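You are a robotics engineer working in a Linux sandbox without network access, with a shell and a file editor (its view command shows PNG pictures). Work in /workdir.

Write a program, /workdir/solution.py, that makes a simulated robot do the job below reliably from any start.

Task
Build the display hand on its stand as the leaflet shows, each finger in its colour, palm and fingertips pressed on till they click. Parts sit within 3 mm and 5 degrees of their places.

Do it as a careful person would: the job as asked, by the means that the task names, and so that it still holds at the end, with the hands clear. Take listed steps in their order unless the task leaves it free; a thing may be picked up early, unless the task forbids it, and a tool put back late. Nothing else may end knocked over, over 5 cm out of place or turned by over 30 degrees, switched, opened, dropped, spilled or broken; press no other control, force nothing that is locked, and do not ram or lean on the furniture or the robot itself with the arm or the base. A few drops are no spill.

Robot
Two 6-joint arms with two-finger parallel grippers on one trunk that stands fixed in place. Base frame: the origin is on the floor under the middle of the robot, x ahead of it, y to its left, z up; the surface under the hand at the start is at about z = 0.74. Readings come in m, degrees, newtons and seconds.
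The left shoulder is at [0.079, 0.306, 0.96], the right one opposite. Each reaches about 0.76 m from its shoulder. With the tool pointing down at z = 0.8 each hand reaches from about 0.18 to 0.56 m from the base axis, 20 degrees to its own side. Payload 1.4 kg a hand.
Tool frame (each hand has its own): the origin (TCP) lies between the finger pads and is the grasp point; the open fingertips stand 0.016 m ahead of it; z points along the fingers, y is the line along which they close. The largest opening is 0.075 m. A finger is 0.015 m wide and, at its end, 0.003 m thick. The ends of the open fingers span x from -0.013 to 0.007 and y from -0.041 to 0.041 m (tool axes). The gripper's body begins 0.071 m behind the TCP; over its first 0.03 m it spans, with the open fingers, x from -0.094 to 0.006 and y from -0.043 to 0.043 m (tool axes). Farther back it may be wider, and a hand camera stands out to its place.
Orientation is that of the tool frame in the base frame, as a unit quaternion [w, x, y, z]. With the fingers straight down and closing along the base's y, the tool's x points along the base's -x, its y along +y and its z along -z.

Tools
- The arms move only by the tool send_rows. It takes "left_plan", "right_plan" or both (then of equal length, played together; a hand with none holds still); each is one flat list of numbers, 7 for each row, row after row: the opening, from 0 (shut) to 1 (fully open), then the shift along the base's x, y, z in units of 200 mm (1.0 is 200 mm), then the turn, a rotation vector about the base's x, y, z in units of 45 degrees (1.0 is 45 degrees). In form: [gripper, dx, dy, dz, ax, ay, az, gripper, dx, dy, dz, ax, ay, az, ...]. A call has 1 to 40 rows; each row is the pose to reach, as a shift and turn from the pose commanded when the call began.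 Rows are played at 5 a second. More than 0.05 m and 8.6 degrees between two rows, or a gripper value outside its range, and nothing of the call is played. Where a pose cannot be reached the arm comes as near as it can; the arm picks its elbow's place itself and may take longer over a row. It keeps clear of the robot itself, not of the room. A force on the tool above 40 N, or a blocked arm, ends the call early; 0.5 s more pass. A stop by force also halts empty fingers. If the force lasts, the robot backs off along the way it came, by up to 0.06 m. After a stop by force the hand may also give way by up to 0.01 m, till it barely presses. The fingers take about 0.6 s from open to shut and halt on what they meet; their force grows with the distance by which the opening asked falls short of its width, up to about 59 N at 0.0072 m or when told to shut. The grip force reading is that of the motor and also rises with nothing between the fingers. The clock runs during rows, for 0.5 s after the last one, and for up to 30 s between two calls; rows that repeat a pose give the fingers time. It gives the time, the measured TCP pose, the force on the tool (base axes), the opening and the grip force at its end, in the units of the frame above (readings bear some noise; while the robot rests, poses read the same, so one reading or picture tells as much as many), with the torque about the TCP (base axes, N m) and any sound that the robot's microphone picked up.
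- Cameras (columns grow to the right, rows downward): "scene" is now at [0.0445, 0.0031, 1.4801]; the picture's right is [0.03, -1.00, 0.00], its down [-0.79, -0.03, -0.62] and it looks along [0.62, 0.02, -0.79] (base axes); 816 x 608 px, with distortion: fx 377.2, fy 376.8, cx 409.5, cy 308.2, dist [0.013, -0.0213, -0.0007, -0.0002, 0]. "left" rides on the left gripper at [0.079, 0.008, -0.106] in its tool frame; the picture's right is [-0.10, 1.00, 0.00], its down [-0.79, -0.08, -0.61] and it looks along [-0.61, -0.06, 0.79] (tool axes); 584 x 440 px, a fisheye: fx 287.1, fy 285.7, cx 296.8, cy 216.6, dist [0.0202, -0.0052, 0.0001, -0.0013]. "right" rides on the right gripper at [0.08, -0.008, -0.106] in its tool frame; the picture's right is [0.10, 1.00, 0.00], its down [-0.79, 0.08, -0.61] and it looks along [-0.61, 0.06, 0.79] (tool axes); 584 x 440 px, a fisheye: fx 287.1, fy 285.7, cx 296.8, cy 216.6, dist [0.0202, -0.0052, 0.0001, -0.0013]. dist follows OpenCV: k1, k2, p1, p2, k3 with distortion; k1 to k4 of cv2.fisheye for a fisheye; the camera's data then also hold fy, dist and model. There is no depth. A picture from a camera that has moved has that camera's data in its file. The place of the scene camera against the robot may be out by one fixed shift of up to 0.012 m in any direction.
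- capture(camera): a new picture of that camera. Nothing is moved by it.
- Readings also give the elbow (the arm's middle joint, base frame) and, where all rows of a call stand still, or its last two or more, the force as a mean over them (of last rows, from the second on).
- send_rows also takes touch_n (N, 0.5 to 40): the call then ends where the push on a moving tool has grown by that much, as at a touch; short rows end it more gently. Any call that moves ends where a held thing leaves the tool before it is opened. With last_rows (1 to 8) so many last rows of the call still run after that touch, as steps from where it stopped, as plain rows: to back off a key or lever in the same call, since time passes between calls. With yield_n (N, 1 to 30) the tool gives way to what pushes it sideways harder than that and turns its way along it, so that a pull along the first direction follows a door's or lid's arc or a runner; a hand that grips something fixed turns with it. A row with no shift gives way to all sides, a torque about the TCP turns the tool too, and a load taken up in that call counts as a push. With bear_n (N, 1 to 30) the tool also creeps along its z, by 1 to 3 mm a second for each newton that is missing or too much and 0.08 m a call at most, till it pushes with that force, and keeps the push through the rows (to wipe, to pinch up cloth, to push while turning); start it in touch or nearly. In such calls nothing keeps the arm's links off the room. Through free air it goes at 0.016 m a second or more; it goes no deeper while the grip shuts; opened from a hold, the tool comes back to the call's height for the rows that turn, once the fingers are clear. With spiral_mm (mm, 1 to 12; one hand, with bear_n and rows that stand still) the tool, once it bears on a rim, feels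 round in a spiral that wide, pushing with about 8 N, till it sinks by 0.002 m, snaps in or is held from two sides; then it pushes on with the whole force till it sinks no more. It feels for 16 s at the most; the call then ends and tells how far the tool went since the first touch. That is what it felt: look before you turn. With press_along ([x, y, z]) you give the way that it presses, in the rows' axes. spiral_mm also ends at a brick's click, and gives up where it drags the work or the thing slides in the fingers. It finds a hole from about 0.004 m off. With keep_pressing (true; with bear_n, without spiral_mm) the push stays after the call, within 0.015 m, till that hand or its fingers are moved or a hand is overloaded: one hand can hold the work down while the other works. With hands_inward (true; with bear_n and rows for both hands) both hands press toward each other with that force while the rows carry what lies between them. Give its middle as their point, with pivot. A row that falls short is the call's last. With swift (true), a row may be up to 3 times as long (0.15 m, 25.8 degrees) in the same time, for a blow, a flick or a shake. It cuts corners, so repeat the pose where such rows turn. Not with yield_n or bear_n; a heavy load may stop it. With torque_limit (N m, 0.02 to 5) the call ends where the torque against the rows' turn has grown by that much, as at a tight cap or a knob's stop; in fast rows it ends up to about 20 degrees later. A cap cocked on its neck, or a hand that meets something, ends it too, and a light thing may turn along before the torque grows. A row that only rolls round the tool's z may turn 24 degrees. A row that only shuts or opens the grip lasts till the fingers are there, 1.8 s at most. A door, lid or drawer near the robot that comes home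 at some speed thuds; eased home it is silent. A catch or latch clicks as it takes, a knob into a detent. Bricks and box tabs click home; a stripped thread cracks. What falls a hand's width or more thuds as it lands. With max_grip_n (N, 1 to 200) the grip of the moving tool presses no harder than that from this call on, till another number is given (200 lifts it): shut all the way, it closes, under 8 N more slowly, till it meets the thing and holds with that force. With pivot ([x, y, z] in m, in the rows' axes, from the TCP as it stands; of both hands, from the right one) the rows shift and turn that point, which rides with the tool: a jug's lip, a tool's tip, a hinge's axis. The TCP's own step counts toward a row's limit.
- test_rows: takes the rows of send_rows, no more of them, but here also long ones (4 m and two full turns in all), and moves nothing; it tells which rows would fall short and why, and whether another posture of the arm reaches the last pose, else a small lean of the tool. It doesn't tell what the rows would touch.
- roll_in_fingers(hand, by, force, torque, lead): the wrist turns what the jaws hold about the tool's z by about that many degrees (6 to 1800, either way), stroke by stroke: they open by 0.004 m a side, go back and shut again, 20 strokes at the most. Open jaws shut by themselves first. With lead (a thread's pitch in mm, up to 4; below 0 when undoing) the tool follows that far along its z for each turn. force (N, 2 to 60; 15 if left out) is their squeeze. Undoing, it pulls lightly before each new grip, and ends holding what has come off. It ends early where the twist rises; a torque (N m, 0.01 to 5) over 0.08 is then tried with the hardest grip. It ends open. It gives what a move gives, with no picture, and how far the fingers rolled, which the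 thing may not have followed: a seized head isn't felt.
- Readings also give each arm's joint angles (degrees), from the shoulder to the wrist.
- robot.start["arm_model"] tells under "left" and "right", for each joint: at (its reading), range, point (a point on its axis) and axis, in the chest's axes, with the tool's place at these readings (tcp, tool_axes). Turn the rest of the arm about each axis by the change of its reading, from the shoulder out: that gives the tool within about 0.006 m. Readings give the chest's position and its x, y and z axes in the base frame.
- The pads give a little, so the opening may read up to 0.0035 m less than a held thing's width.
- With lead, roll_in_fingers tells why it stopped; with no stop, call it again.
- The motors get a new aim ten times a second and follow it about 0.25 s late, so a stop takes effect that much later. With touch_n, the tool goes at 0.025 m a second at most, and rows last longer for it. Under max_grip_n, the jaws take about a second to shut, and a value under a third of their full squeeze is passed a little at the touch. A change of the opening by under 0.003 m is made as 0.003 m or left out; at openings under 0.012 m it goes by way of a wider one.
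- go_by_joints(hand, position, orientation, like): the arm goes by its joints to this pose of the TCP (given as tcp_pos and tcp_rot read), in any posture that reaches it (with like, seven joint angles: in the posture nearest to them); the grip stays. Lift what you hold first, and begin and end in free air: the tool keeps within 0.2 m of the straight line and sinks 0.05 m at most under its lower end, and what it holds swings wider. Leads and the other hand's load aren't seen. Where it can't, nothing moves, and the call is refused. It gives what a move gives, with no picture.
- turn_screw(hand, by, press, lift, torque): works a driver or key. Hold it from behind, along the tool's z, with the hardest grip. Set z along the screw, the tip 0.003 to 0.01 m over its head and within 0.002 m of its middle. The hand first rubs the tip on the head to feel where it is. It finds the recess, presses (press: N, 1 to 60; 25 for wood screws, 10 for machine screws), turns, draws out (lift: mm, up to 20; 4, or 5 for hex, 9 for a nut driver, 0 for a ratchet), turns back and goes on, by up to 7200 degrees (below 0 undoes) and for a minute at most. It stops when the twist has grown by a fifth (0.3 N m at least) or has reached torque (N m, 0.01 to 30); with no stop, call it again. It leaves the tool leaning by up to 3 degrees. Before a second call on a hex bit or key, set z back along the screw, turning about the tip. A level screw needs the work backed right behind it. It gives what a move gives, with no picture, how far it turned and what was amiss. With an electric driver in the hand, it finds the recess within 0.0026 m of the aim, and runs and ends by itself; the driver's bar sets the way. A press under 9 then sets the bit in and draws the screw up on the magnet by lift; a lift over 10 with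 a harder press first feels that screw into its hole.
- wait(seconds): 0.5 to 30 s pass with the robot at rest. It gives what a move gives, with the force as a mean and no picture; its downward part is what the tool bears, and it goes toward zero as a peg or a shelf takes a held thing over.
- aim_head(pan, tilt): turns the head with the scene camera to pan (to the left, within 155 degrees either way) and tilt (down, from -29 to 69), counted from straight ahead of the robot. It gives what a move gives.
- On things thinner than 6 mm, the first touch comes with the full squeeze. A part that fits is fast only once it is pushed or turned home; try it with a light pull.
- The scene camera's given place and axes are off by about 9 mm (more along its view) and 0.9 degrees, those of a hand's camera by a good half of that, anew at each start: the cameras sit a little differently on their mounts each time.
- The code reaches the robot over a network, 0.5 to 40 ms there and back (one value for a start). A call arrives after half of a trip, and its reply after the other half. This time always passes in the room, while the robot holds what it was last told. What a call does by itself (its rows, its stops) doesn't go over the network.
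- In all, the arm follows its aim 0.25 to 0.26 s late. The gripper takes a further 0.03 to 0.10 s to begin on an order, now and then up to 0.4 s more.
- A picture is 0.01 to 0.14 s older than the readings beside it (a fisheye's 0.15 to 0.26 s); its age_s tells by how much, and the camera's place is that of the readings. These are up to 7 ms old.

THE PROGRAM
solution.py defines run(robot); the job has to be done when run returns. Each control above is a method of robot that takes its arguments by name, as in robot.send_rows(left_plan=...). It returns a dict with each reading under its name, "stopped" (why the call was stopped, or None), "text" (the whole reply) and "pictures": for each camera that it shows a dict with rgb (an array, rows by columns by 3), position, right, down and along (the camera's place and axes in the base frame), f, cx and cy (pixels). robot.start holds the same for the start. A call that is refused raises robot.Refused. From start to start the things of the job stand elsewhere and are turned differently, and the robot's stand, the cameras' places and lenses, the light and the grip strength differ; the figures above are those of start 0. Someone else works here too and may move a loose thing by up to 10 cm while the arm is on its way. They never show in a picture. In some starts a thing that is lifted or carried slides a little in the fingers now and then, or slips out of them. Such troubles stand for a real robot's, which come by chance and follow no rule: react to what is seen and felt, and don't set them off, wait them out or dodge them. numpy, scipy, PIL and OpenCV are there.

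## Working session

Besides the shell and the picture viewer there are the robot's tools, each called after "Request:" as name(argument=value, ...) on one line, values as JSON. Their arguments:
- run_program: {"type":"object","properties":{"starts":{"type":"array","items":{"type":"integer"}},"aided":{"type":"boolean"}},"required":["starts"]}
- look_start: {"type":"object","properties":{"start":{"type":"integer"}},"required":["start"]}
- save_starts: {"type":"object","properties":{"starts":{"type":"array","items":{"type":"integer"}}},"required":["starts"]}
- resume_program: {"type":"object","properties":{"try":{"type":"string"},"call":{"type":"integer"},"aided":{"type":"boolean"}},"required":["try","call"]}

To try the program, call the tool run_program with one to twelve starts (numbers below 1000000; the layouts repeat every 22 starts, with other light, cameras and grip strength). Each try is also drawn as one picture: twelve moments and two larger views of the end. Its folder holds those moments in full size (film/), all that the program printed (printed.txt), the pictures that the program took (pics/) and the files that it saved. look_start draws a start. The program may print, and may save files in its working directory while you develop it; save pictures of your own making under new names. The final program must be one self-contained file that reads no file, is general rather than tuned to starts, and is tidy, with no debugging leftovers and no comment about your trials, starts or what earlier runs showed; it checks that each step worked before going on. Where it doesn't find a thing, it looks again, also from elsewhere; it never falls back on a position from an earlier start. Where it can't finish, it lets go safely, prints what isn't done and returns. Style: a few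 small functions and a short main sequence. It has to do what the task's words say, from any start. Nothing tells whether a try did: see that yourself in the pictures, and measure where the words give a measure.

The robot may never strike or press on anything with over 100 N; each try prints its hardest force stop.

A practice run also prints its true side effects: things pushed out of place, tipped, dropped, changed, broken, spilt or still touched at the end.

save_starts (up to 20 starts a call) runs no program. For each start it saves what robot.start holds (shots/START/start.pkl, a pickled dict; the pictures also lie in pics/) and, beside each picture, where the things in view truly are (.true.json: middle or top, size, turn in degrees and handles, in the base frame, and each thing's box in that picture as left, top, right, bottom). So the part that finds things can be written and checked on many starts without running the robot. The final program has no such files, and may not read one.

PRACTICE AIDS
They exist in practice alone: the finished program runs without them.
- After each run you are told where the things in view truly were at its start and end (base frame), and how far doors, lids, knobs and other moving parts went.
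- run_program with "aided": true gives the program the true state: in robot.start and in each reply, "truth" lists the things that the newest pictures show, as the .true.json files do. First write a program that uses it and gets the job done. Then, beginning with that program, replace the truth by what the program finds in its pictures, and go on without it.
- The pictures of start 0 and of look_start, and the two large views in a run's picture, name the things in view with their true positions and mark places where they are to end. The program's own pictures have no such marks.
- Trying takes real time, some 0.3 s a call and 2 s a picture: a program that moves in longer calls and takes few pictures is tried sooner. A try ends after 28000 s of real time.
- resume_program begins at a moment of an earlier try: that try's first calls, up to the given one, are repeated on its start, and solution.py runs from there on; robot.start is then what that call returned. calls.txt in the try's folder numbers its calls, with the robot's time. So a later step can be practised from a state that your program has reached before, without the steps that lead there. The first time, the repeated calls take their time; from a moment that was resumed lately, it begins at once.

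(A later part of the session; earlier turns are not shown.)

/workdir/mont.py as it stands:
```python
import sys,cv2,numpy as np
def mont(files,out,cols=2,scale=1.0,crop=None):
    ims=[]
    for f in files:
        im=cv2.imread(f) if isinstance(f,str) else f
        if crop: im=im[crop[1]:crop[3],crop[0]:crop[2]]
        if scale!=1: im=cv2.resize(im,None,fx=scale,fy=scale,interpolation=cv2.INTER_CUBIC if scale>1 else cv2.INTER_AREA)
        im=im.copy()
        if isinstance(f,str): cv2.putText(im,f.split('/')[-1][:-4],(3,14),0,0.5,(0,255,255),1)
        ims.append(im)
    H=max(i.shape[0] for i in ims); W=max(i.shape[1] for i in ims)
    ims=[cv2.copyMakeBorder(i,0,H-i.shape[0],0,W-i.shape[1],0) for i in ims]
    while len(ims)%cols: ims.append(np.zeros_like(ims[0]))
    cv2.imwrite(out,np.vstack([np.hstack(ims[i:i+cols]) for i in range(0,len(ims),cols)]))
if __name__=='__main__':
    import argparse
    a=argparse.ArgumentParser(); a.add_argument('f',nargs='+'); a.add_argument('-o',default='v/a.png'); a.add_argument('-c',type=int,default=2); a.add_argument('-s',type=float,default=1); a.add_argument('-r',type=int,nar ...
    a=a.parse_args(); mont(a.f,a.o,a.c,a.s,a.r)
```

View /workdir/v/a.png

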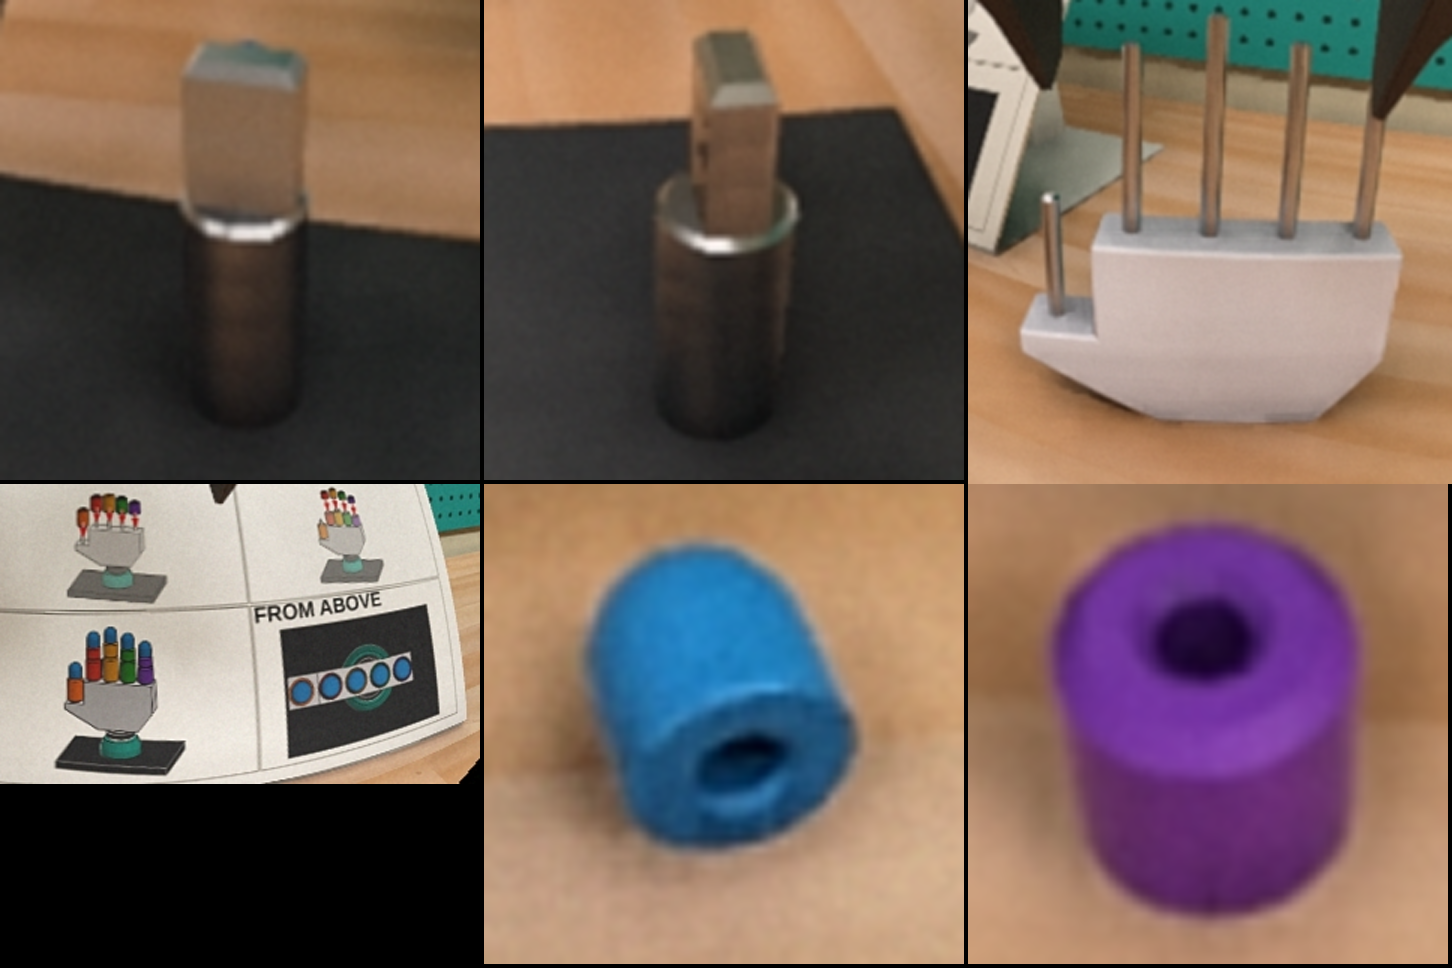

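View /workdir/v/b.png

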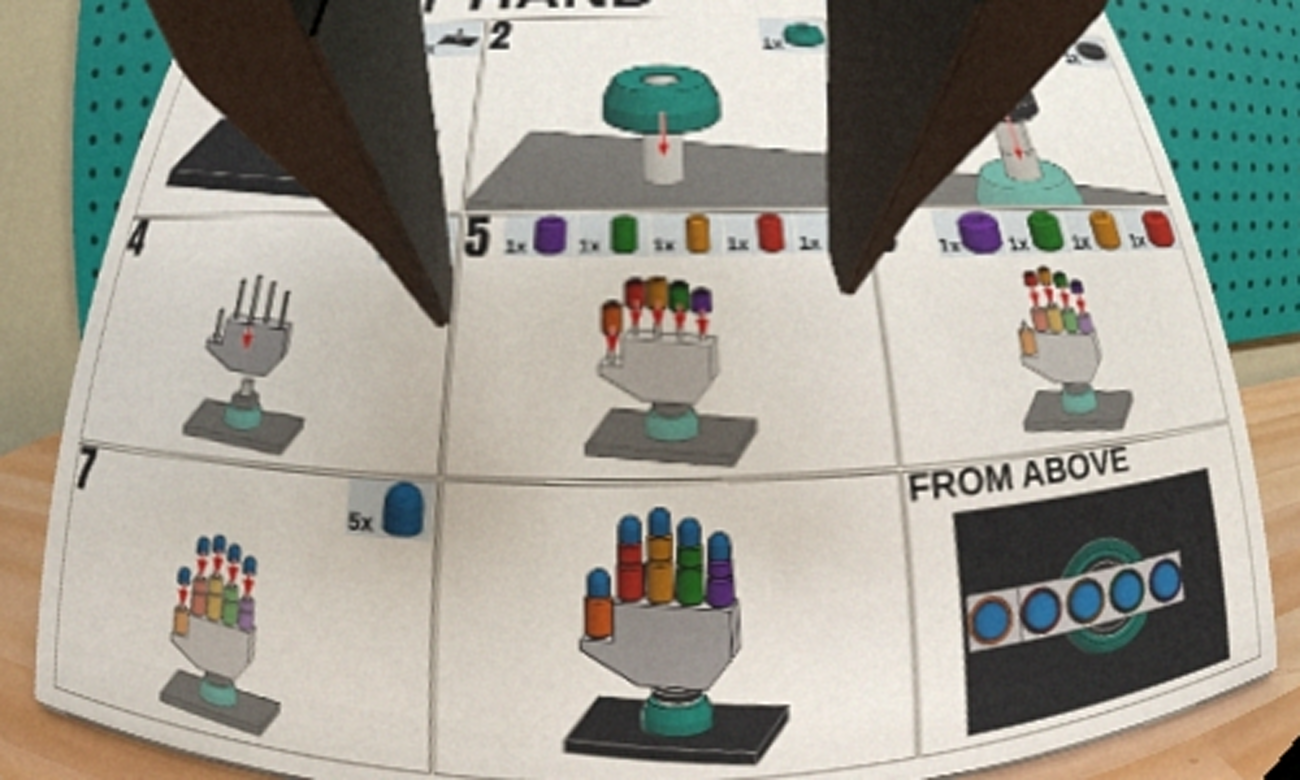

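```bash
cd /workdir; cat > t1.py <<'EOF'
import pickle,numpy as np
from scipy.spatial.transform import Rotation as Rot
np.set_printoptions(precision=4,suppress=True,linewidth=150)
def fk(m,q):
    R=np.eye(3);t=np.zeros(3);P=[];A=[]
    for i in range(7):
        a=np.array(m['axis'][i]);p=np.array(m['point'][i])
        P.append(R@p+t);A.append(R@a)
        if not a.any(): continue
        a=a/np.linalg.norm(a)
        Ri=Rot.from_rotvec(a*np.radians(q[i]-m['at'][i])).as_matrix()
        t=R@(p-Ri@p)+t;R=R@Ri
    return R@np.array(m['tcp'])+t,R@np.array(m['tool_axes']).T,np.array(P),np.array(A)
for i in [0,2,9]:
  s=pickle.load(open(f'shots/{i}/start.pkl','rb'))
  for h in ['left','right']:
    m=s['arm_model'][h]
    p,R,P,A=fk(m,[0,0,0,90,90,90,0])
    print(h,p,R.ravel());
    if i==0: print(np.hstack([P,A]))
    c=s['pictures'][h]; q=s[h+'_tcp_rot']; Rt=Rot.from_quat([*q[1:],q[0]]).as_matrix()
    print('  cam',Rt.T@(c['position']-s[h+'_tcp_pos']),(Rt.T@np.array([c['right'],c['down'],c['along']]).T).T.ravel(),c['f'],c['fy'],c['cx'],c['cy'],c['dist'])
for i in range(22):
  s=pickle.load(open(f'shots/{i}/start.pkl','rb'))
  c=s['pictures']['scene'];d=s['pictures']['left']; print(i,c['position'],c['f'],c['rgb'].shape,d['f'],d['rgb'].shape,d['model'])
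EOF
python3 t1.py
```

```text
left [0.281  0.3    0.0837] [-1.     -0.      0.      0.      1.     -0.     -0.0001 -0.0001 -1.    ]
[[ 0.06    0.3    -0.0409  0.      0.     -1.    ]
 [ 0.08    0.3     0.      0.      1.      0.    ]
 [ 0.08    0.3     0.      0.      0.      0.    ]
 [ 0.08    0.3     0.264   0.      1.     -0.    ]
 [ 0.325   0.3     0.324   0.      1.     -0.    ]
 [ 0.3645  0.3     0.2501  1.     -0.      0.0001]
 [ 0.325   0.3     0.2147 -0.      0.      1.    ]]
  cam [ 0.0803  0.007  -0.1063] [-0.0975  0.9952 -0.0008 -0.786  -0.0774 -0.6133 -0.6104 -0.0591  0.7899] 287.1 285.7 296.8 216.6 [ 0.0202 -0.0052  0.0001 -0.0013]
right [ 0.281  -0.3     0.0838] [-1.     -0.0001  0.0001 -0.0001  1.      0.     -0.0001  0.     -1.    ]
[[ 0.06   -0.3    -0.0409  0.      0.      1.    ]
 [ 0.08   -0.3     0.     -0.0001  1.      0.    ]
 [ 0.08   -0.3     0.      0.      0.      0.    ]
 [ 0.08   -0.3     0.264  -0.0001  1.     -0.    ]
 [ 0.325  -0.3     0.324  -0.0001  1.      0.    ]
 [ 0.3645 -0.3     0.25   -1.     -0.0001 -0.    ]
 [ 0.325  -0.3     0.2147  0.0001  0.     -1.    ]]
  cam [ 0.0788 -0.0078 -0.1055] [ 0.0996  0.995  -0.0013 -0.7857  0.0779 -0.6138 -0.6107  0.0622  0.7895] 287.1 285.7 296.8 216.6 [ 0.0202 -0.0052  0.0001 -0.0013]
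left [0.281  0.3    0.0837] [-1.      0.0001 -0.0001  0.      1.     -0.0001  0.     -0.0001 -1.    ]
  cam [ 0.0789  0.0087 -0.1064] [-0.1003  0.995   0.0026 -0.787  -0.0777 -0.6121 -0.6088 -0.0634  0.7908] 287.1 285.7 296.8 216.6 [ 0.0202 -0.0052  0.0001 -0.0013]
right [ 0.281  -0.3     0.0837] [-1.     -0.0001 -0.0002 -0.0002  1.     -0.      0.0002 -0.     -1.    ]
  cam [ 0.0798 -0.0081 -0.1057] [ 0.0951  0.9955  0.0024 -0.7874  0.0767 -0.6116 -0.609   0.0564  0.7911] 287.1 285.7 296.8 216.6 [ 0.0202 -0.0052  0.0001 -0.0013]
left [0.281  0.3    0.0837] [-1.      0.      0.      0.      1.      0.0001 -0.      0.0001 -1.    ]
  cam [ 0.0786  0.0091 -0.1066] [-0.0981  0.9952  0.0017 -0.7869 -0.0765 -0.6124 -0.6092 -0.0615  0.7906] 287.1 285.7 296.8 216.6 [ 0.0202 -0.0052  0.0001 -0.0013]
right [ 0.281  -0.3001  0.0837] [-1.      0.0001  0.0001  0.0001  1.      0.0001 -0.0001  0.     -1.    ]
  cam [ 0.0798 -0.0079 -0.1058] [ 0.0974  0.9953  0.0025 -0.7868  0.0785 -0.6121 -0.6094  0.0577  0.7908] 287.1 285.7 296.8 216.6 [ 0.0202 -0.0052  0.0001 -0.0013]
0 [0.0445 0.0031 1.4801] 377.2 (608, 816, 3) 287.1 (440, 584, 3) fisheye
1 [0.0281 0.0004 1.4638] 372.7 (608, 816, 3) 287.1 (440, 584, 3) fisheye
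2 [0.0277 0.0147 1.4647] 403.9 (608, 816, 3) 287.1 (440, 584, 3) fisheye
3 [0.0278 0.0039 1.4637] 401.7 (608, 816, 3) 287.1 (440, 584, 3) fisheye
4 [0.0334 0.007  1.4688] 385.1 (608, 816, 3) 287.1 (440, 584, 3) fisheye
5 [0.0362 0.009  1.4716] 361.8 (608, 816, 3) 287.1 (440, 584, 3) fisheye
6 [0.0279 0.0148 1.4649] 354.5 (608, 816, 3) 287.1 (440, 584, 3) fisheye
7 [0.0297 0.0001 1.4651] 417.2 (608, 816, 3) 287.1 (440, 584, 3) fisheye
8 [0.0317 0.001  1.4668] 375.6 (608, 816, 3) 287.1 (440, 584, 3) fisheye
9 [0.0238 0.0278 1.4647] 370.1 (608, 816, 3) 287.1 (440, 584, 3) fisheye
10 [0.0331 0.0164 1.4696] 362.7 (608, 816, 3) 287.1 (440, 584, 3) fisheye
11 [0.0315 0.0078 1.467 ] 415.1 (608, 816, 3) 287.1 (440, 584, 3) fisheye
12 [0.0332 0.0079 1.4685] 441.5 (608, 816, 3) 287.1 (440, 584, 3) fisheye
13 [0.0336 0.0046 1.4687] 398.5 (608, 816, 3) 287.1 (440, 584, 3) fisheye
14 [0.0366 0.0132 1.4726] 373.2 (608, 816, 3) 287.1 (440, 584, 3) fisheye
15 [ 0.0437 -0.0024  1.4791] 354.8 (608, 816, 3) 287.1 (440, 584, 3) fisheye
16 [0.0366 0.0047 1.4716] 414.4 (608, 816, 3) 287.1 (440, 584, 3) fisheye
17 [ 0.0314 -0.0092  1.4671] 403.1 (608, 816, 3) 287.1 (440, 584, 3) fisheye
18 [0.0428 0.0063 1.4782] 371.6 (608, 816, 3) 287.1 (440, 584, 3) fisheye
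19 [ 0.0375 -0.0023  1.4723] 362.1 (608, 816, 3) 287.1 (440, 584, 3) fisheye
20 [ 0.0218 -0.0056  1.4593] 396.1 (608, 816, 3) 287.1 (440, 584, 3) fisheye
21 [0.036  0.0119 1.4716] 387.8 (608, 816, 3) 287.1 (440, 584, 3) fisheye
```

```bash
cd /workdir; cat > kin.py <<'EOF'
import numpy as np
from scipy.spatial.transform import Rotation as Rot
SIDE={'left':1,'right':-1}
UP=np.array([0,0,1.])
def rx(a): c,s=np.cos(a),np.sin(a); return np.array([[1,0,0],[0,c,-s],[0,s,c]])
def ry(a): c,s=np.cos(a),np.sin(a); return np.array([[c,0,s],[0,1,0],[-s,0,c]])
def rz(a): c,s=np.cos(a),np.sin(a); return np.array([[c,-s,0],[s,c,0],[0,0,1]])
DOWN=np.diag([-1.,1,-1])
def ori(yaw,pitch=0,roll=0): return rz(np.radians(yaw))@rx(np.radians(roll))@ry(-np.radians(pitch))@DOWN
FORE=np.hypot(.245,.06); BEND=np.arctan2(.06,.245)
def fk(h,q,full=False):
    """q: turn, shoulder, elbow, wrist, swing, roll (rad)"""
    R=rz(q[0]); p0=np.array([.06,.3*SIDE[h],.96]); p1=p0+R@[.02,0,0]; ay=R[:,1]
    R=R@ry(q[1]); p2=p1+R@[0,0,.264]
    R=R@ry(q[2]); p3=p2+R@[-.06,0,.245]
    R=R@ry(q[3]); p4=p3+R@[0,0,.0739]; ax=R[:,0]
    R=R@rx(q[4])@rz(q[5]); p=p4+R@[.044,0,.1663]
    if full: return p,R,np.array([p0,p1,p2,p3,p4,p4]),np.array([UP,ay,ay,ay,ax,R[:,2]])
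    return p,R
def ik(h,p,R):
    w=p-R@[.044,0,.1663]-[.06,.3*SIDE[h],.96]
    q0=np.arctan2(w[1],w[0]); M=rz(-q0)@R
    q4=-np.arcsin(M[1,2]); phi=np.arctan2(M[0,2],M[2,2])%(2*np.pi); q5=np.arctan2(M[1,0],M[1,1])
    r=np.hypot(w[0],w[1])-.02-.0739*np.sin(phi); z=w[2]-.0739*np.cos(phi)
    c=(r*r+z*z-.264**2-FORE**2)/(2*.264*FORE)
    if abs(c)>1: return None
    e=np.arccos(c); q1=np.arctan2(r,z)-np.arctan2(FORE*np.sin(e),.264+FORE*np.cos(e)); q2=e+BEND
    return np.array([q0,q1,q2,phi-q1-q2,q4,q5])
LO=np.radians([-140,-88,14,-88,-88,-118]); HI=np.radians([140,118,175,88,88,118])
def margin(h,p,R):
    q=ik(h,np.asarray(p,float),R)
    return -99 if q is None else np.degrees(min((q-LO).min(),(HI-q).min()))
def pose(r,h):
    q=r[h+'_tcp_rot']; return np.array(r[h+'_tcp_pos']), Rot.from_quat([q[1],q[2],q[3],q[0]]).as_matrix()
if __name__=='__main__':
    import pickle
    np.set_printoptions(precision=2,suppress=True,linewidth=170)
    for i in [0,2]:
        s=pickle.load(open(f'shots/{i}/start.pkl','rb'))
        for h in SIDE:
            p,R=pose(s,h); q=ik(h,p,R); print(h,np.degrees(q),s[h+'_joint angles'],(fk(h,q)[0]-p)*1000)
    for z in [0.755,0.80,0.85,0.89,0.93,0.96,0.99]:
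        out=[]
        for pitch in [-40,-20,0,10,20,30,45,60,75,90]:
            ok=[r for r in np.arange(0.1,0.85,0.005) if margin('left',[.06+r,.3,z],ori(0,pitch))>5]
            out.append(f'{pitch}:{min(ok):.2f}-{max(ok):.3f}' if ok else f'{pitch}:--')
        print(z,' '.join(out))
EOF
python3 kin.py
```

```text
left [18.78  6.11 95.72 78.13 -0.83 18.55] [-18.8, 6.1, 0.0, 95.7, 78.1, 90.8, -18.6] [ 0. -0.  0.]
right [-4.69 10.8  94.94 74.25  0.11 -5.04] [-4.7, 10.8, 0.0, 94.9, 74.2, 90.0, -5.1] [0. 0. 0.]
left [33.65  4.38 91.47 83.45 -0.64 33.31] [-33.6, 4.4, 0.0, 91.4, 83.5, 90.6, -33.3] [0. 0. 0.]
right [29.39 12.75 86.76 80.38 -0.2  29.16] [29.4, 12.8, 0.0, 86.7, 80.4, 89.8, 29.2] [0. 0. 0.]
0.755 -40:0.10-0.290 -20:0.10-0.395 0:0.10-0.490 10:0.12-0.530 20:0.17-0.575 30:0.21-0.615 45:0.27-0.670 60:0.34-0.715 75:0.49-0.745 90:0.61-0.750
0.8 -40:0.10-0.270 -20:0.10-0.380 0:0.10-0.485 10:0.10-0.525 20:0.14-0.570 30:0.19-0.610 45:0.26-0.670 60:0.32-0.720 75:0.45-0.750 90:0.59-0.760
0.85 -40:0.10-0.230 -20:0.10-0.350 0:0.10-0.470 10:0.10-0.515 20:0.10-0.555 30:0.10-0.600 45:0.22-0.665 60:0.31-0.715 75:0.37-0.755 90:0.56-0.770
0.89 -40:0.10-0.180 -20:0.10-0.315 0:0.10-0.445 10:0.10-0.500 20:0.10-0.545 30:0.10-0.590 45:0.13-0.655 60:0.27-0.710 75:0.35-0.755 90:0.51-0.775
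0.93 -40:-- -20:0.10-0.255 0:0.10-0.415 10:0.10-0.480 20:0.10-0.530 30:0.10-0.575 45:0.11-0.645 60:0.18-0.705 75:0.32-0.750 90:0.44-0.775
0.96 -40:-- -20:-- 0:0.10-0.385 10:0.10-0.460 20:0.10-0.515 30:0.10-0.560 45:0.10-0.630 60:0.17-0.695 75:0.27-0.745 90:0.36-0.770
0.99 -40:-- -20:-- 0:0.12-0.335 10:0.10-0.430 20:0.10-0.495 30:0.10-0.545 45:0.10-0.615 60:0.15-0.685 75:0.21-0.735 90:0.34-0.770
```

```bash
cd /workdir; df -h . | tail -1; (cat kin.py | sed '/^if __name__/,$d'; cat <<'EOF'
import pickle,time
class Arm:
    def __init__(s,robot,h): s.robot=robot;s.h=h;s.r=robot.start;s.p,s.R=pose(s.r,h)
    def go(s,p,R,g=1.0,hold=2,step=0.035):
        d=np.array(p)-s.p; rv=Rot.from_matrix(R@s.R.T).as_rotvec(degrees=True)
        n=int(max(1,np.ceil(np.linalg.norm(d)/step),np.ceil(np.linalg.norm(rv)/7)))
        rows=[]
        for k in list(range(1,n+1))+[n]*hold: rows+=[g,*(d*k/n/0.2),*(rv*k/n/45)]
        s.r=s.robot.send_rows(**{s.h+'_plan':[float(v) for v in rows]})
        s.p,s.R=np.array(p),R
        if s.r['stopped'] or 'reach' in s.r['text']: print(s.r['stopped'],s.r['text'])
def pathok(h,p0,R0,p1,R1):
    rv=Rot.from_matrix(R1@R0.T).as_rotvec()
    return all(margin(h,p0+(p1-p0)*t,Rot.from_rotvec(rv*t).as_matrix()@R0)>3 for t in np.linspace(0.05,1,20))
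def run(robot):
    rng=np.random.default_rng(int(robot.start['left_tcp_pos'][0]*1e4))
    A={h:Arm(robot,h) for h in SIDE}; log=[]
    T={t['name']:np.array(t['centre']) for t in robot.start['truth']}
    def park(h): A[h].go([0.15,0.55*SIDE[h],0.98],ori(60*SIDE[h],10))
    for h in SIDE: park(h)
    r=robot.capture(camera='scene'); log.append(dict(cam='scene',pic=r['pictures']['scene'],truth=r['truth']))
    for h in SIDE:
        a=A[h]; k=0
        while k<36:
            p=np.array([rng.uniform(.25,.56),SIDE[h]*rng.uniform(-.08,.38),rng.uniform(.85,.97)])
            rad=np.degrees(np.arctan2(p[1]-.3*SIDE[h],p[0]-.06))
            R=ori(rad+rng.uniform(-80,80),rng.uniform(-20,40),rng.uniform(-8,8))
            if margin(h,p,R)<5 or not pathok(h,a.p,a.R,p,R): continue
            ok=True
            for t in np.linspace(0.05,1,10):
                m=a.p+(p-a.p)*t
                if m[2]<.93 and np.linalg.norm((m-T['palm'])[:2])<.2: ok=False
                if m[2]<.87 and np.linalg.norm((m-T['hand stand'])[:2])<.15: ok=False
            if not ok: continue
            for j in range(2 if k%4==0 else 1):
                if j: p=p+rng.normal(0,.004,3)
                a.go(p,R); r=robot.capture(camera=h); k+=1
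                log.append(dict(cam=h,pic=r['pictures'][h],read={x:y for x,y in a.r.items() if x not in('pictures','truth')},cmd=(a.p,a.R)))
        mid=np.array([.3,.3*SIDE[h],.97]); a.go(mid,ori(0,15)); park(h)
    pickle.dump(dict(log=log,truth=robot.start['truth']),open('log.pkl','wb'))
EOF
) > solution.py
```

```text
/dev/vda        252G  1.5G   80G   2% /
```

Request:
run_program(starts=[0,13,19], aided=true)

```text
start 0: the program ran to its end; ended at 191 s after 151 calls; force stops 0; side effects: none; picture: runs/005_start0/film.png
truly, at the start (base frame, m): hand stand middle [0.476, -0.042, 0.777], turned -95.0 degrees; cuff middle [0.325, 0.005, 0.752], turned -53.0 degrees; wrist ring middle [0.423, -0.303, 0.747], turned 41.0 degrees; long finger segment middle [0.346, -0.074, 0.757], turned 131.0 degrees; long finger segment middle [0.562, -0.266, 0.755], turned -97.0 degrees; short finger segment middle [0.488, -0.18, 0.749], turned 12.0 degrees; long finger segment middle [0.416, -0.158, 0.758], turned -103.0 degrees; short finger segment middle [0.46, 0.37, 0.751], turned -42.0 degrees; long finger segment middle [0.369, 0.114, 0.756], turned -92.0 degrees; short finger segment middle [0.421, -0.418, 0.749], turned 13.0 degrees; long finger segment middle [0.366, -0.266, 0.752], turned -19.0 degrees; short finger segment middle [0.427, 0.234, 0.747], turned -82.0 degrees; palm middle [0.629, -0.149, 0.809], turned -69.0 degrees; fingertip middle [0.36, 0.375, 0.749], turned -177.0 degrees; fingertip middle [0.506, 0.138, 0.749], turned -61.0 degrees; fingertip middle [0.442, 0.131, 0.749], turned 160.0 degrees
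truly, at the end (base frame, m): hand stand middle [0.476, -0.042, 0.777], turned -95.0 degrees; cuff middle [0.325, 0.005, 0.752], turned -53.0 degrees; wrist ring middle [0.423, -0.303, 0.747], turned 41.0 degrees; long finger segment middle [0.346, -0.074, 0.757], turned 131.0 degrees; long finger segment middle [0.562, -0.266, 0.755], turned -97.0 degrees; short finger segment middle [0.488, -0.18, 0.749], turned 12.0 degrees; long finger segment middle [0.416, -0.158, 0.758], turned -103.0 degrees; short finger segment middle [0.46, 0.37, 0.751], turned -42.0 degrees; long finger segment middle [0.369, 0.114, 0.756], turned -92.0 degrees; short finger segment middle [0.421, -0.418, 0.749], turned 13.0 degrees; long finger segment middle [0.366, -0.266, 0.752], turned -19.0 degrees; short finger segment middle [0.427, 0.234, 0.747], turned -82.0 degrees; palm middle [0.629, -0.149, 0.809], turned -69.0 degrees; fingertip middle [0.36, 0.375, 0.749], turned -177.0 degrees; fingertip middle [0.506, 0.138, 0.749], turned -61.0 degrees; fingertip middle [0.442, 0.131, 0.749], turned 160.0 degrees
e arm can: row 4 (row 4: joint 4 at its end (1 is at the shoulder); short by 0.033 m and 4.0 degrees)
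right_tcp_pos: [0.1493, -0.5492, 0.9804]
right_tcp_rot: [0.077, 0.5, 0.862, -0.044]
right_wrist_force: [-0.5, 0.5, -0.6]
right_ft_torque: [0.04, -0.01, -0.01]
right_width: 0.075
right_finger_force: 0.0
right_joint angles: [-69.8, -1.4, 0.0, 105.1, 66.4, 88.3, -9.4]
right_elbow: [0.0649, -0.313, 1.2241]
left joints allow a turn about the tool's z of: [50.0, -10.0]
chest position: [-0.0, 0.0001, 0.96]
chest axes: [[1.0, 0.0, 0.0], [0.0, 1.0, 0.0], [0.0, 0.0, 1.0]]
head pan, tilt: [2.0, 51.9]
None t: 94.3
left_tcp_pos: [0.094, 0.7205, 1.0353]
left_tcp_rot: [0.063, -0.482, 0.869, 0.097]
left_wrist_force: [-0.6, -5.4, -4.4]
left_ft_torque: [0.07, -0.03, -0.03]
left_width: 0.075
left_finger_force: 0.0
left_joint angles: [-82.6, 36.4, 0.0, 42.7, 87.8, 90.8, -24.6]
left_elbow: [0.0829, 0.475, 1.1728]
left hand out of reach, approached as far as the arm can: row 8 (row 8: joint 4 at its end (1 is at the shoulder); short by 0.015 m and 3.0 degrees)
right_tcp_pos: [0.1493, -0.5498, 0.9804]
right_tcp_rot: [0.077, 0.5, 0.862, -0.044]
right_wrist_force: [0.0, 0.1, -0.3]
right_ft_torque: [0.0, 0.01, -0.04]
right_width: 0.075
right_finger_force: 0.0
right_joint angles: [-69.8, -1.4, 0.0, 105.0, 66.3, 88.3, -9.5]
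right_elbow: [0.0649, -0.313, 1.2241]
left joints allow a turn about the tool's z of: [90.0, -10.0]
chest position: [-0.0, 0.0001, 0.96]
chest axes: [[1.0, 0.0001, 0.0], [-0.0001, 1.0, 0.0], [0.0, 0.0, 1.0]]
head pan, tilt: [2.0, 51.9]
None t: 163.5
left_tcp_pos: [0.0933, 0.7219, 1.0354]
left_tcp_rot: [0.063, -0.483, 0.868, 0.097]
left_wrist_force: [-0.6, -1.3, -0.3]
left_ft_torque: [0.03, -0.02, -0.01]
left_width: 0.075
left_finger_force: 0.0
left_joint angles: [-82.7, 36.7, 0.0, 42.0, 87.9, 90.8, -24.6]
left_elbow: [0.0831, 0.4759, 1.172]
right_tcp_pos: [0.2741, -0.3029, 0.9002]
right_tcp_rot: [0.213, -0.01, 0.976, -0.05]
right_wrist_force: [1.8, 0.5, 1.7]
right_ft_torque: [0.0, 0.0, -0.03]
right_width: 0.075
right_finger_force: 0.0
right_joint angles: [4.6, -24.4, 0.0, 142.9, 37.2, 97.4, 1.9]
right_elbow: [-0.0291, -0.3069, 1.2]
right hand out of reach, approached as far as the arm can: row 9 (row 9: the arm would meet the robot's body; short by 0.018 m and 8.0 degrees)
right joints allow a turn about the tool's z of: [130.0, -130.0]
chest position: [-0.0, 0.0001, 0.96]
chest axes: [[1.0, 0.0, 0.0], [0.0, 1.0, 0.0], [0.0, 0.0, 1.0]]
head pan, tilt: [2.0, 51.9]

start 13: the program ran to its end; ended at 191 s after 151 calls; force stops 0; side effects: none; picture: runs/005_start13/film.png
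truly, at the start (base frame, m): hand stand middle [0.412, -0.108, 0.777], turned -97.0 degrees; cuff middle [0.435, 0.155, 0.752], turned 37.0 degrees; wrist ring middle [0.528, -0.046, 0.747], turned 8.0 degrees; long finger segment middle [0.526, 0.186, 0.757], turned -138.0 degrees; long finger segment middle [0.277, -0.071, 0.755], turned 152.0 degrees; short finger segment middle [0.521, 0.039, 0.749], turned -107.0 degrees; long finger segment middle [0.466, -0.377, 0.758], turned 32.0 degrees; short finger segment middle [0.376, 0.352, 0.751], turned 76.0 degrees; long finger segment middle [0.526, 0.268, 0.756], turned 80.0 degrees; short finger segment middle [0.453, -0.308, 0.749], turned -109.0 degrees; long finger segment middle [0.566, 0.012, 0.752], turned 102.0 degrees; short finger segment middle [0.426, 0.3, 0.747], turned -59.0 degrees; palm middle [0.672, -0.194, 0.809], turned -121.0 degrees; fingertip middle [0.624, 0.086, 0.749], turned 133.0 degrees; fingertip middle [0.363, -0.225, 0.749], turned 136.0 degrees; fingertip middle [0.303, 0.265, 0.749], turned 109.0 degrees
truly, at the end (base frame, m): hand stand middle [0.412, -0.108, 0.777], turned -97.0 degrees; cuff middle [0.435, 0.155, 0.752], turned 37.0 degrees; wrist ring middle [0.528, -0.046, 0.747], turned 8.0 degrees; long finger segment middle [0.526, 0.186, 0.757], turned -138.0 degrees; long finger segment middle [0.277, -0.071, 0.755], turned 152.0 degrees; short finger segment middle [0.521, 0.039, 0.749], turned -107.0 degrees; long finger segment middle [0.466, -0.377, 0.758], turned 32.0 degrees; short finger segment middle [0.376, 0.352, 0.751], turned 76.0 degrees; long finger segment middle [0.526, 0.268, 0.756], turned 80.0 degrees; short finger segment middle [0.453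, -0.308, 0.749], turned -109.0 degrees; long finger segment middle [0.566, 0.012, 0.752], turned 102.0 degrees; short finger segment middle [0.426, 0.3, 0.747], turned -59.0 degrees; palm middle [0.672, -0.194, 0.809], turned -121.0 degrees; fingertip middle [0.624, 0.086, 0.749], turned 133.0 degrees; fingertip middle [0.363, -0.225, 0.749], turned 136.0 degrees; fingertip middle [0.303, 0.265, 0.749], turned 109.0 degrees

start 19: the program ran to its end; ended at 223 s after 151 calls; force stops 0; side effects: none; picture: runs/005_start19/film.png
truly, at the start (base frame, m): hand stand middle [0.496, 0.037, 0.777], turned -90.0 degrees; cuff middle [0.351, -0.005, 0.752], turned -38.0 degrees; wrist ring middle [0.386, -0.289, 0.747], turned -121.0 degrees; long finger segment middle [0.591, -0.003, 0.757], turned -61.0 degrees; long finger segment middle [0.371, -0.118, 0.755], turned -37.0 degrees; short finger segment middle [0.606, 0.153, 0.749], turned 46.0 degrees; long finger segment middle [0.318, -0.389, 0.758], turned 37.0 degrees; short finger segment middle [0.426, 0.164, 0.751], turned -174.0 degrees; long finger segment middle [0.461, 0.282, 0.756], turned 34.0 degrees; short finger segment middle [0.493, -0.154, 0.749], turned 90.0 degrees; long finger segment middle [0.516, -0.101, 0.752], turned 176.0 degrees; short finger segment middle [0.352, 0.393, 0.747], turned -130.0 degrees; palm middle [0.671, -0.056, 0.809], turned -100.0 degrees; fingertip middle [0.478, 0.362, 0.749], turned -121.0 degrees; fingertip middle [0.513, 0.15, 0.749], turned -176.0 degrees; fingertip middle [0.644, 0.299, 0.749], turned 106.0 degrees
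truly, at the end (base frame, m): hand stand middle [0.496, 0.037, 0.777], turned -90.0 degrees; cuff middle [0.351, -0.005, 0.752], turned -38.0 degrees; wrist ring middle [0.386, -0.289, 0.747], turned -121.0 degrees; long finger segment middle [0.591, -0.003, 0.757], turned -61.0 degrees; long finger segment middle [0.371, -0.118, 0.755], turned -37.0 degrees; short finger segment middle [0.606, 0.153, 0.749], turned 46.0 degrees; long finger segment middle [0.318, -0.389, 0.758], turned 37.0 degrees; short finger segment middle [0.426, 0.164, 0.751], turned -174.0 degrees; long finger segment middle [0.461, 0.282, 0.756], turned 34.0 degrees; short finger segment middle [0.493, -0.154, 0.749], turned 90.0 degrees; long finger segment middle [0.516, -0.101, 0.752], turned 176.0 degrees; short finger segment middle [0.352, 0.393, 0.747], turned -130.0 degrees; palm middle [0.671, -0.056, 0.809], turned -100.0 degrees; fingertip middle [0.478, 0.362, 0.749], turned -121.0 degrees; fingertip middle [0.513, 0.15, 0.749], turned -176.0 degrees; fingertip middle [0.644, 0.299, 0.749], turned 106.0 degrees
```

```bash
cd /workdir; cat > t2.py <<'EOF'
import json,pickle,numpy as np,cv2
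np.set_printoptions(precision=2,suppress=True,linewidth=190)
COL={.034:'orange',.031:'red',.018:'red',.036:'yellow',.022:'yellow',.032:'green',.019:'green',.025:'purple',.015:'purple',.021:'blue',.024:'teal',.014:'ring'}
import matplotlib
EOF
python3 -c "import matplotlib; print(matplotlib.__version__)"; pip list 2>/dev/null | head -40; which gcc g++ cc
python3 - <<'EOF'
import json,pickle,numpy as np,cv2
from mont import mont
L=[]
for i in range(22):
    im=cv2.imread(f'shots/{i}/pics/000_right.png'); L.append(cv2.resize(im,None,fx=.5,fy=.5,interpolation=cv2.INTER_AREA))
mont(L,'v/a.png',5)
EOF
```

```text
Traceback (most recent call last):
  File "<string>", line 1, in <module>
    import matplotlib; print(matplotlib.__version__)
    ^^^^^^^^^^^^^^^^^
ModuleNotFoundError: No module named 'matplotlib'
which: no gcc in (/usr/local/sbin:/usr/local/bin:/usr/sbin:/usr/bin:/sbin:/bin)
which: no g++ in (/usr/local/sbin:/usr/local/bin:/usr/sbin:/usr/bin:/sbin:/bin)
which: no cc in (/usr/local/sbin:/usr/local/bin:/usr/sbin:/usr/bin:/sbin:/bin)
```

View /workdir/v/a.png

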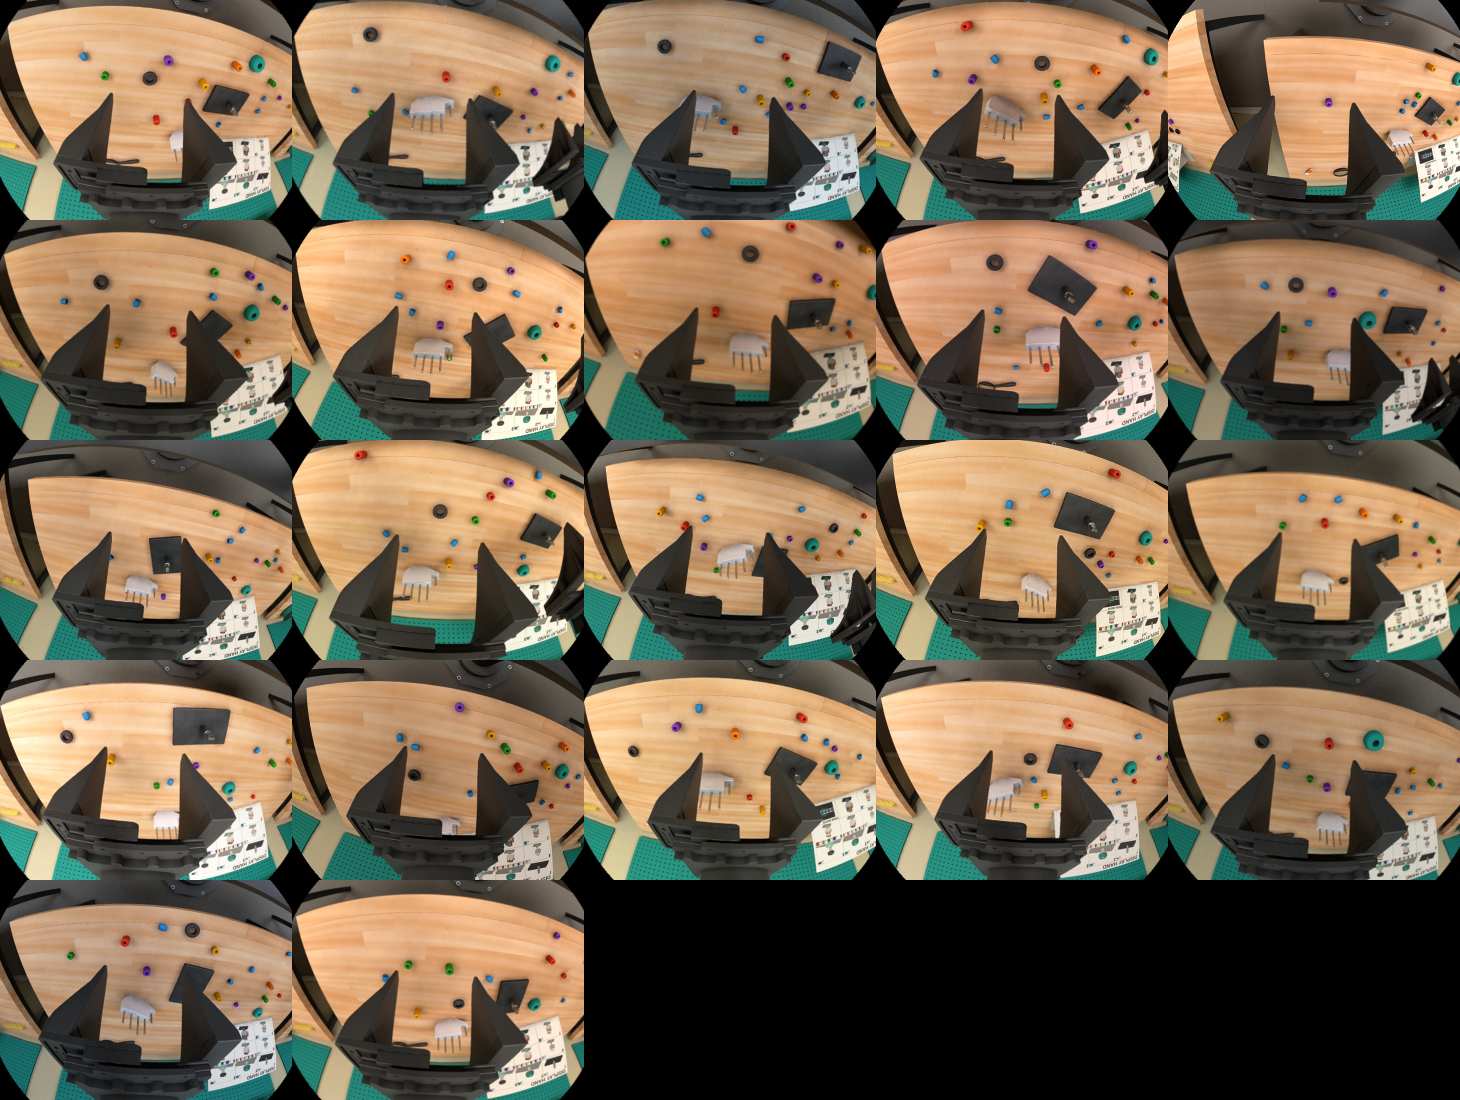

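```bash
cd /workdir; cat > t2.py <<'EOF'
import json,pickle,numpy as np,cv2
from kin import *
np.set_printoptions(precision=3,suppress=True,linewidth=190)
COL={.034:'orange',.031:'red',.018:'red',.036:'yellow',.022:'yellow',.032:'green',.019:'green',.025:'purple',.015:'purple',.021:'blue',.024:'teal',.014:'ring'}
for i in range(22):
  s=pickle.load(open(f'shots/{i}/start.pkl','rb'))
  o=[]
  for h in SIDE:
    c=s['pictures'][h]; p,R=pose(s,h); o.append((c['f'],c['fy'],c['cx'],c['cy'],c['dist'][:2],R.T@(c['position']-p)*1000))
  if i in (0,7,8,11,4): print(i,o)
EOF
python3 t2.py; python3 mont.py shots/{7,11,4,8}/pics/000_right.png
```

```text
0 [(287.1, 285.7, 296.8, 216.6, array([ 0.02 , -0.005]), array([  80.302,    7.011, -106.294])), (287.1, 285.7, 296.8, 216.6, array([ 0.02 , -0.005]), array([  78.848,   -7.838, -105.484]))]
4 [(287.1, 285.7, 296.8, 216.6, array([ 0.02 , -0.005]), array([  79.487,    6.787, -106.673])), (287.1, 285.7, 296.8, 216.6, array([ 0.02 , -0.005]), array([  79.3  ,   -7.597, -105.992]))]
7 [(287.1, 285.7, 296.8, 216.6, array([ 0.02 , -0.005]), array([  80.287,    6.813, -106.647])), (287.1, 285.7, 296.8, 216.6, array([ 0.02 , -0.005]), array([  79.424,   -7.588, -105.799]))]
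8 [(287.1, 285.7, 296.8, 216.6, array([ 0.02 , -0.005]), array([  80.124,    8.699, -105.126])), (287.1, 285.7, 296.8, 216.6, array([ 0.02 , -0.005]), array([  79.817,   -8.018, -105.633]))]
11 [(287.1, 285.7, 296.8, 216.6, array([ 0.02 , -0.005]), array([  79.699,    9.067, -106.699])), (287.1, 285.7, 296.8, 216.6, array([ 0.02 , -0.005]), array([  79.959,   -8.458, -105.716]))]
```

View /workdir/v/a.png

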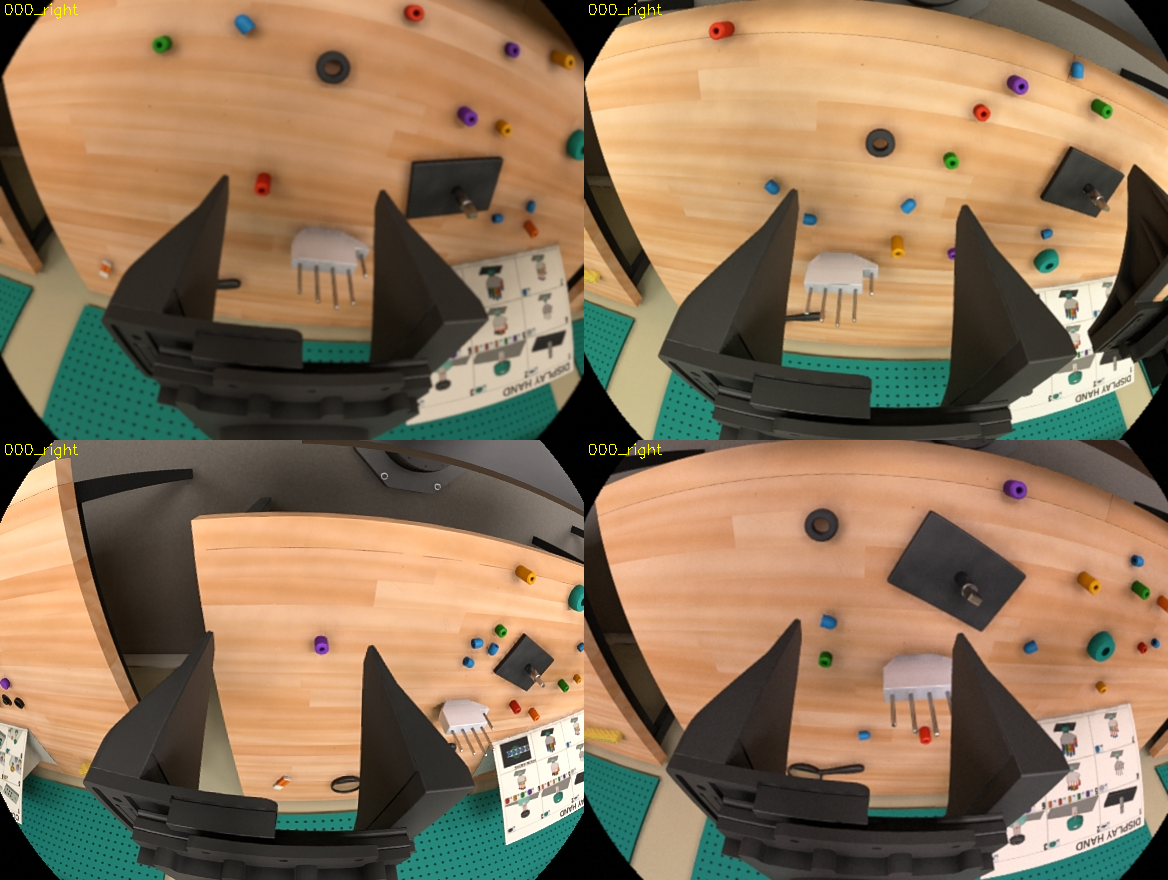

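```bash
cd /workdir; cat > t2.py <<'EOF'
import json,pickle,numpy as np,cv2
from collections import defaultdict
np.set_printoptions(precision=2,suppress=True,linewidth=190)
COL={.034:'orange',.031:'red',.018:'red',.036:'yellow',.022:'yellow',.032:'green',.019:'green',.025:'purple',.015:'purple',.021:'blue',.024:'teal',.014:'ring',.074:'stand',.138:'palm'}
def wood(rgb):
    f=rgb.reshape(-1,3)[::7].astype(float)+1
    r,g,b=f.T; ok=(r>90)&(r>g*1.08)&(g>b*1.02)&(r<g*1.9)&(r<b*3.2)&(r>b*1.3)&(r<254)
    return np.median(f[ok],0)
S=defaultdict(list);W=[]
for i in range(22):
  s=pickle.load(open(f'shots/{i}/start.pkl','rb'))
  for c in ['scene','left','right']:
    rgb=s['pictures'][c]['rgb']; w=wood(rgb); W.append(w)
    for t in json.load(open(f'shots/{i}/pics/000_{c}.true.json'))['things']:
        if 'box' not in t: continue
        l,tp,r,b=t['box']
        if r-l<8: continue
        cx,cy=(l+r)/2,(tp+b)/2; k=.22
        px=rgb[int(cy-k*(b-tp)):int(cy+k*(b-tp))+1,int(cx-k*(r-l)):int(cx+k*(r-l))+1].reshape(-1,3).astype(float)
        if len(px)==0: continue
        px=px[np.argsort(px.max(1))[len(px)//2:]].mean(0)
        S[COL[t['size'][2]]].append(np.r_[px,px/w*[215,160,115]])
print('wood',np.percentile(W,[0,10,50,90,100],axis=0))
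for k,v in S.items():
    v=np.array(v); out=k.ljust(7)
    for x in (v[:,:3],v[:,3:]):
        hsv=cv2.cvtColor((x/255).astype(np.float32)[None],cv2.COLOR_RGB2HSV)[0]
        if k=='red': hsv[:,0]=(hsv[:,0]+180)%360-180
        out+=' | '+' '.join(str(np.percentile(hsv[:,j],[10,50,90])) for j in range(3))
    print(out,len(v))
EOF
python3 t2.py
```

```text
wood [[147.  107.   76. ]
 [186.5 138.5  98. ]
 [205.  155.  114.5]
 [228.5 177.5 130. ]
 [241.  190.  142. ]]
stand   | [ 24.04  41.12 177.77] [0.03 0.09 0.23] [0.16 0.21 0.28] | [22.73 29.64 53.59] [0.04 0.12 0.22] [0.18 0.22 0.28] 66
teal    | [168.08 171.91 174.97] [0.73 0.76 0.79] [0.45 0.54 0.61] | [169.73 171.58 172.52] [0.72 0.75 0.78] [0.48 0.54 0.6 ] 64
ring    | [19.69 24.41 33.43] [0.09 0.26 0.47] [0.2  0.28 0.37] | [20.24 23.12 26.63] [0.13 0.31 0.47] [0.23 0.3  0.4 ] 62
orange  | [22.89 25.03 26.95] [0.86 0.89 0.91] [0.64 0.76 0.9 ] | [22.56 24.07 25.86] [0.87 0.9  0.92] [0.71 0.81 0.9 ] 52
red     | [7.88 8.62 9.86] [0.8  0.84 0.87] [0.6  0.72 0.84] | [7.88 8.4  9.38] [0.81 0.85 0.88] [0.65 0.77 0.85] 115
yellow  | [34.03 37.56 40.39] [0.85 0.9  0.93] [0.61 0.75 0.88] | [33.46 36.25 38.37] [0.86 0.9  0.94] [0.66 0.8  0.89] 113
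green   | [ 97.3  109.52 113.13] [0.7  0.74 0.78] [0.38 0.48 0.6 ] | [ 96.25 108.88 111.67] [0.7  0.75 0.78] [0.39 0.5  0.57] 108
purple  | [272.94 277.28 283.54] [0.57 0.61 0.64] [0.43 0.54 0.66] | [276.44 279.75 286.24] [0.58 0.61 0.64] [0.45 0.56 0.65] 118
palm    | [17.96 24.92 31.36] [0.09 0.19 0.33] [0.57 0.75 0.9 ] | [17.48 22.38 26.37] [0.15 0.21 0.34] [0.62 0.81 0.87] 64
blue    | [201.26 203.6  205.65] [0.66 0.72 0.77] [0.53 0.64 0.78] | [202.57 203.43 204.59] [0.64 0.72 0.76] [0.54 0.66 0.75] 174
```

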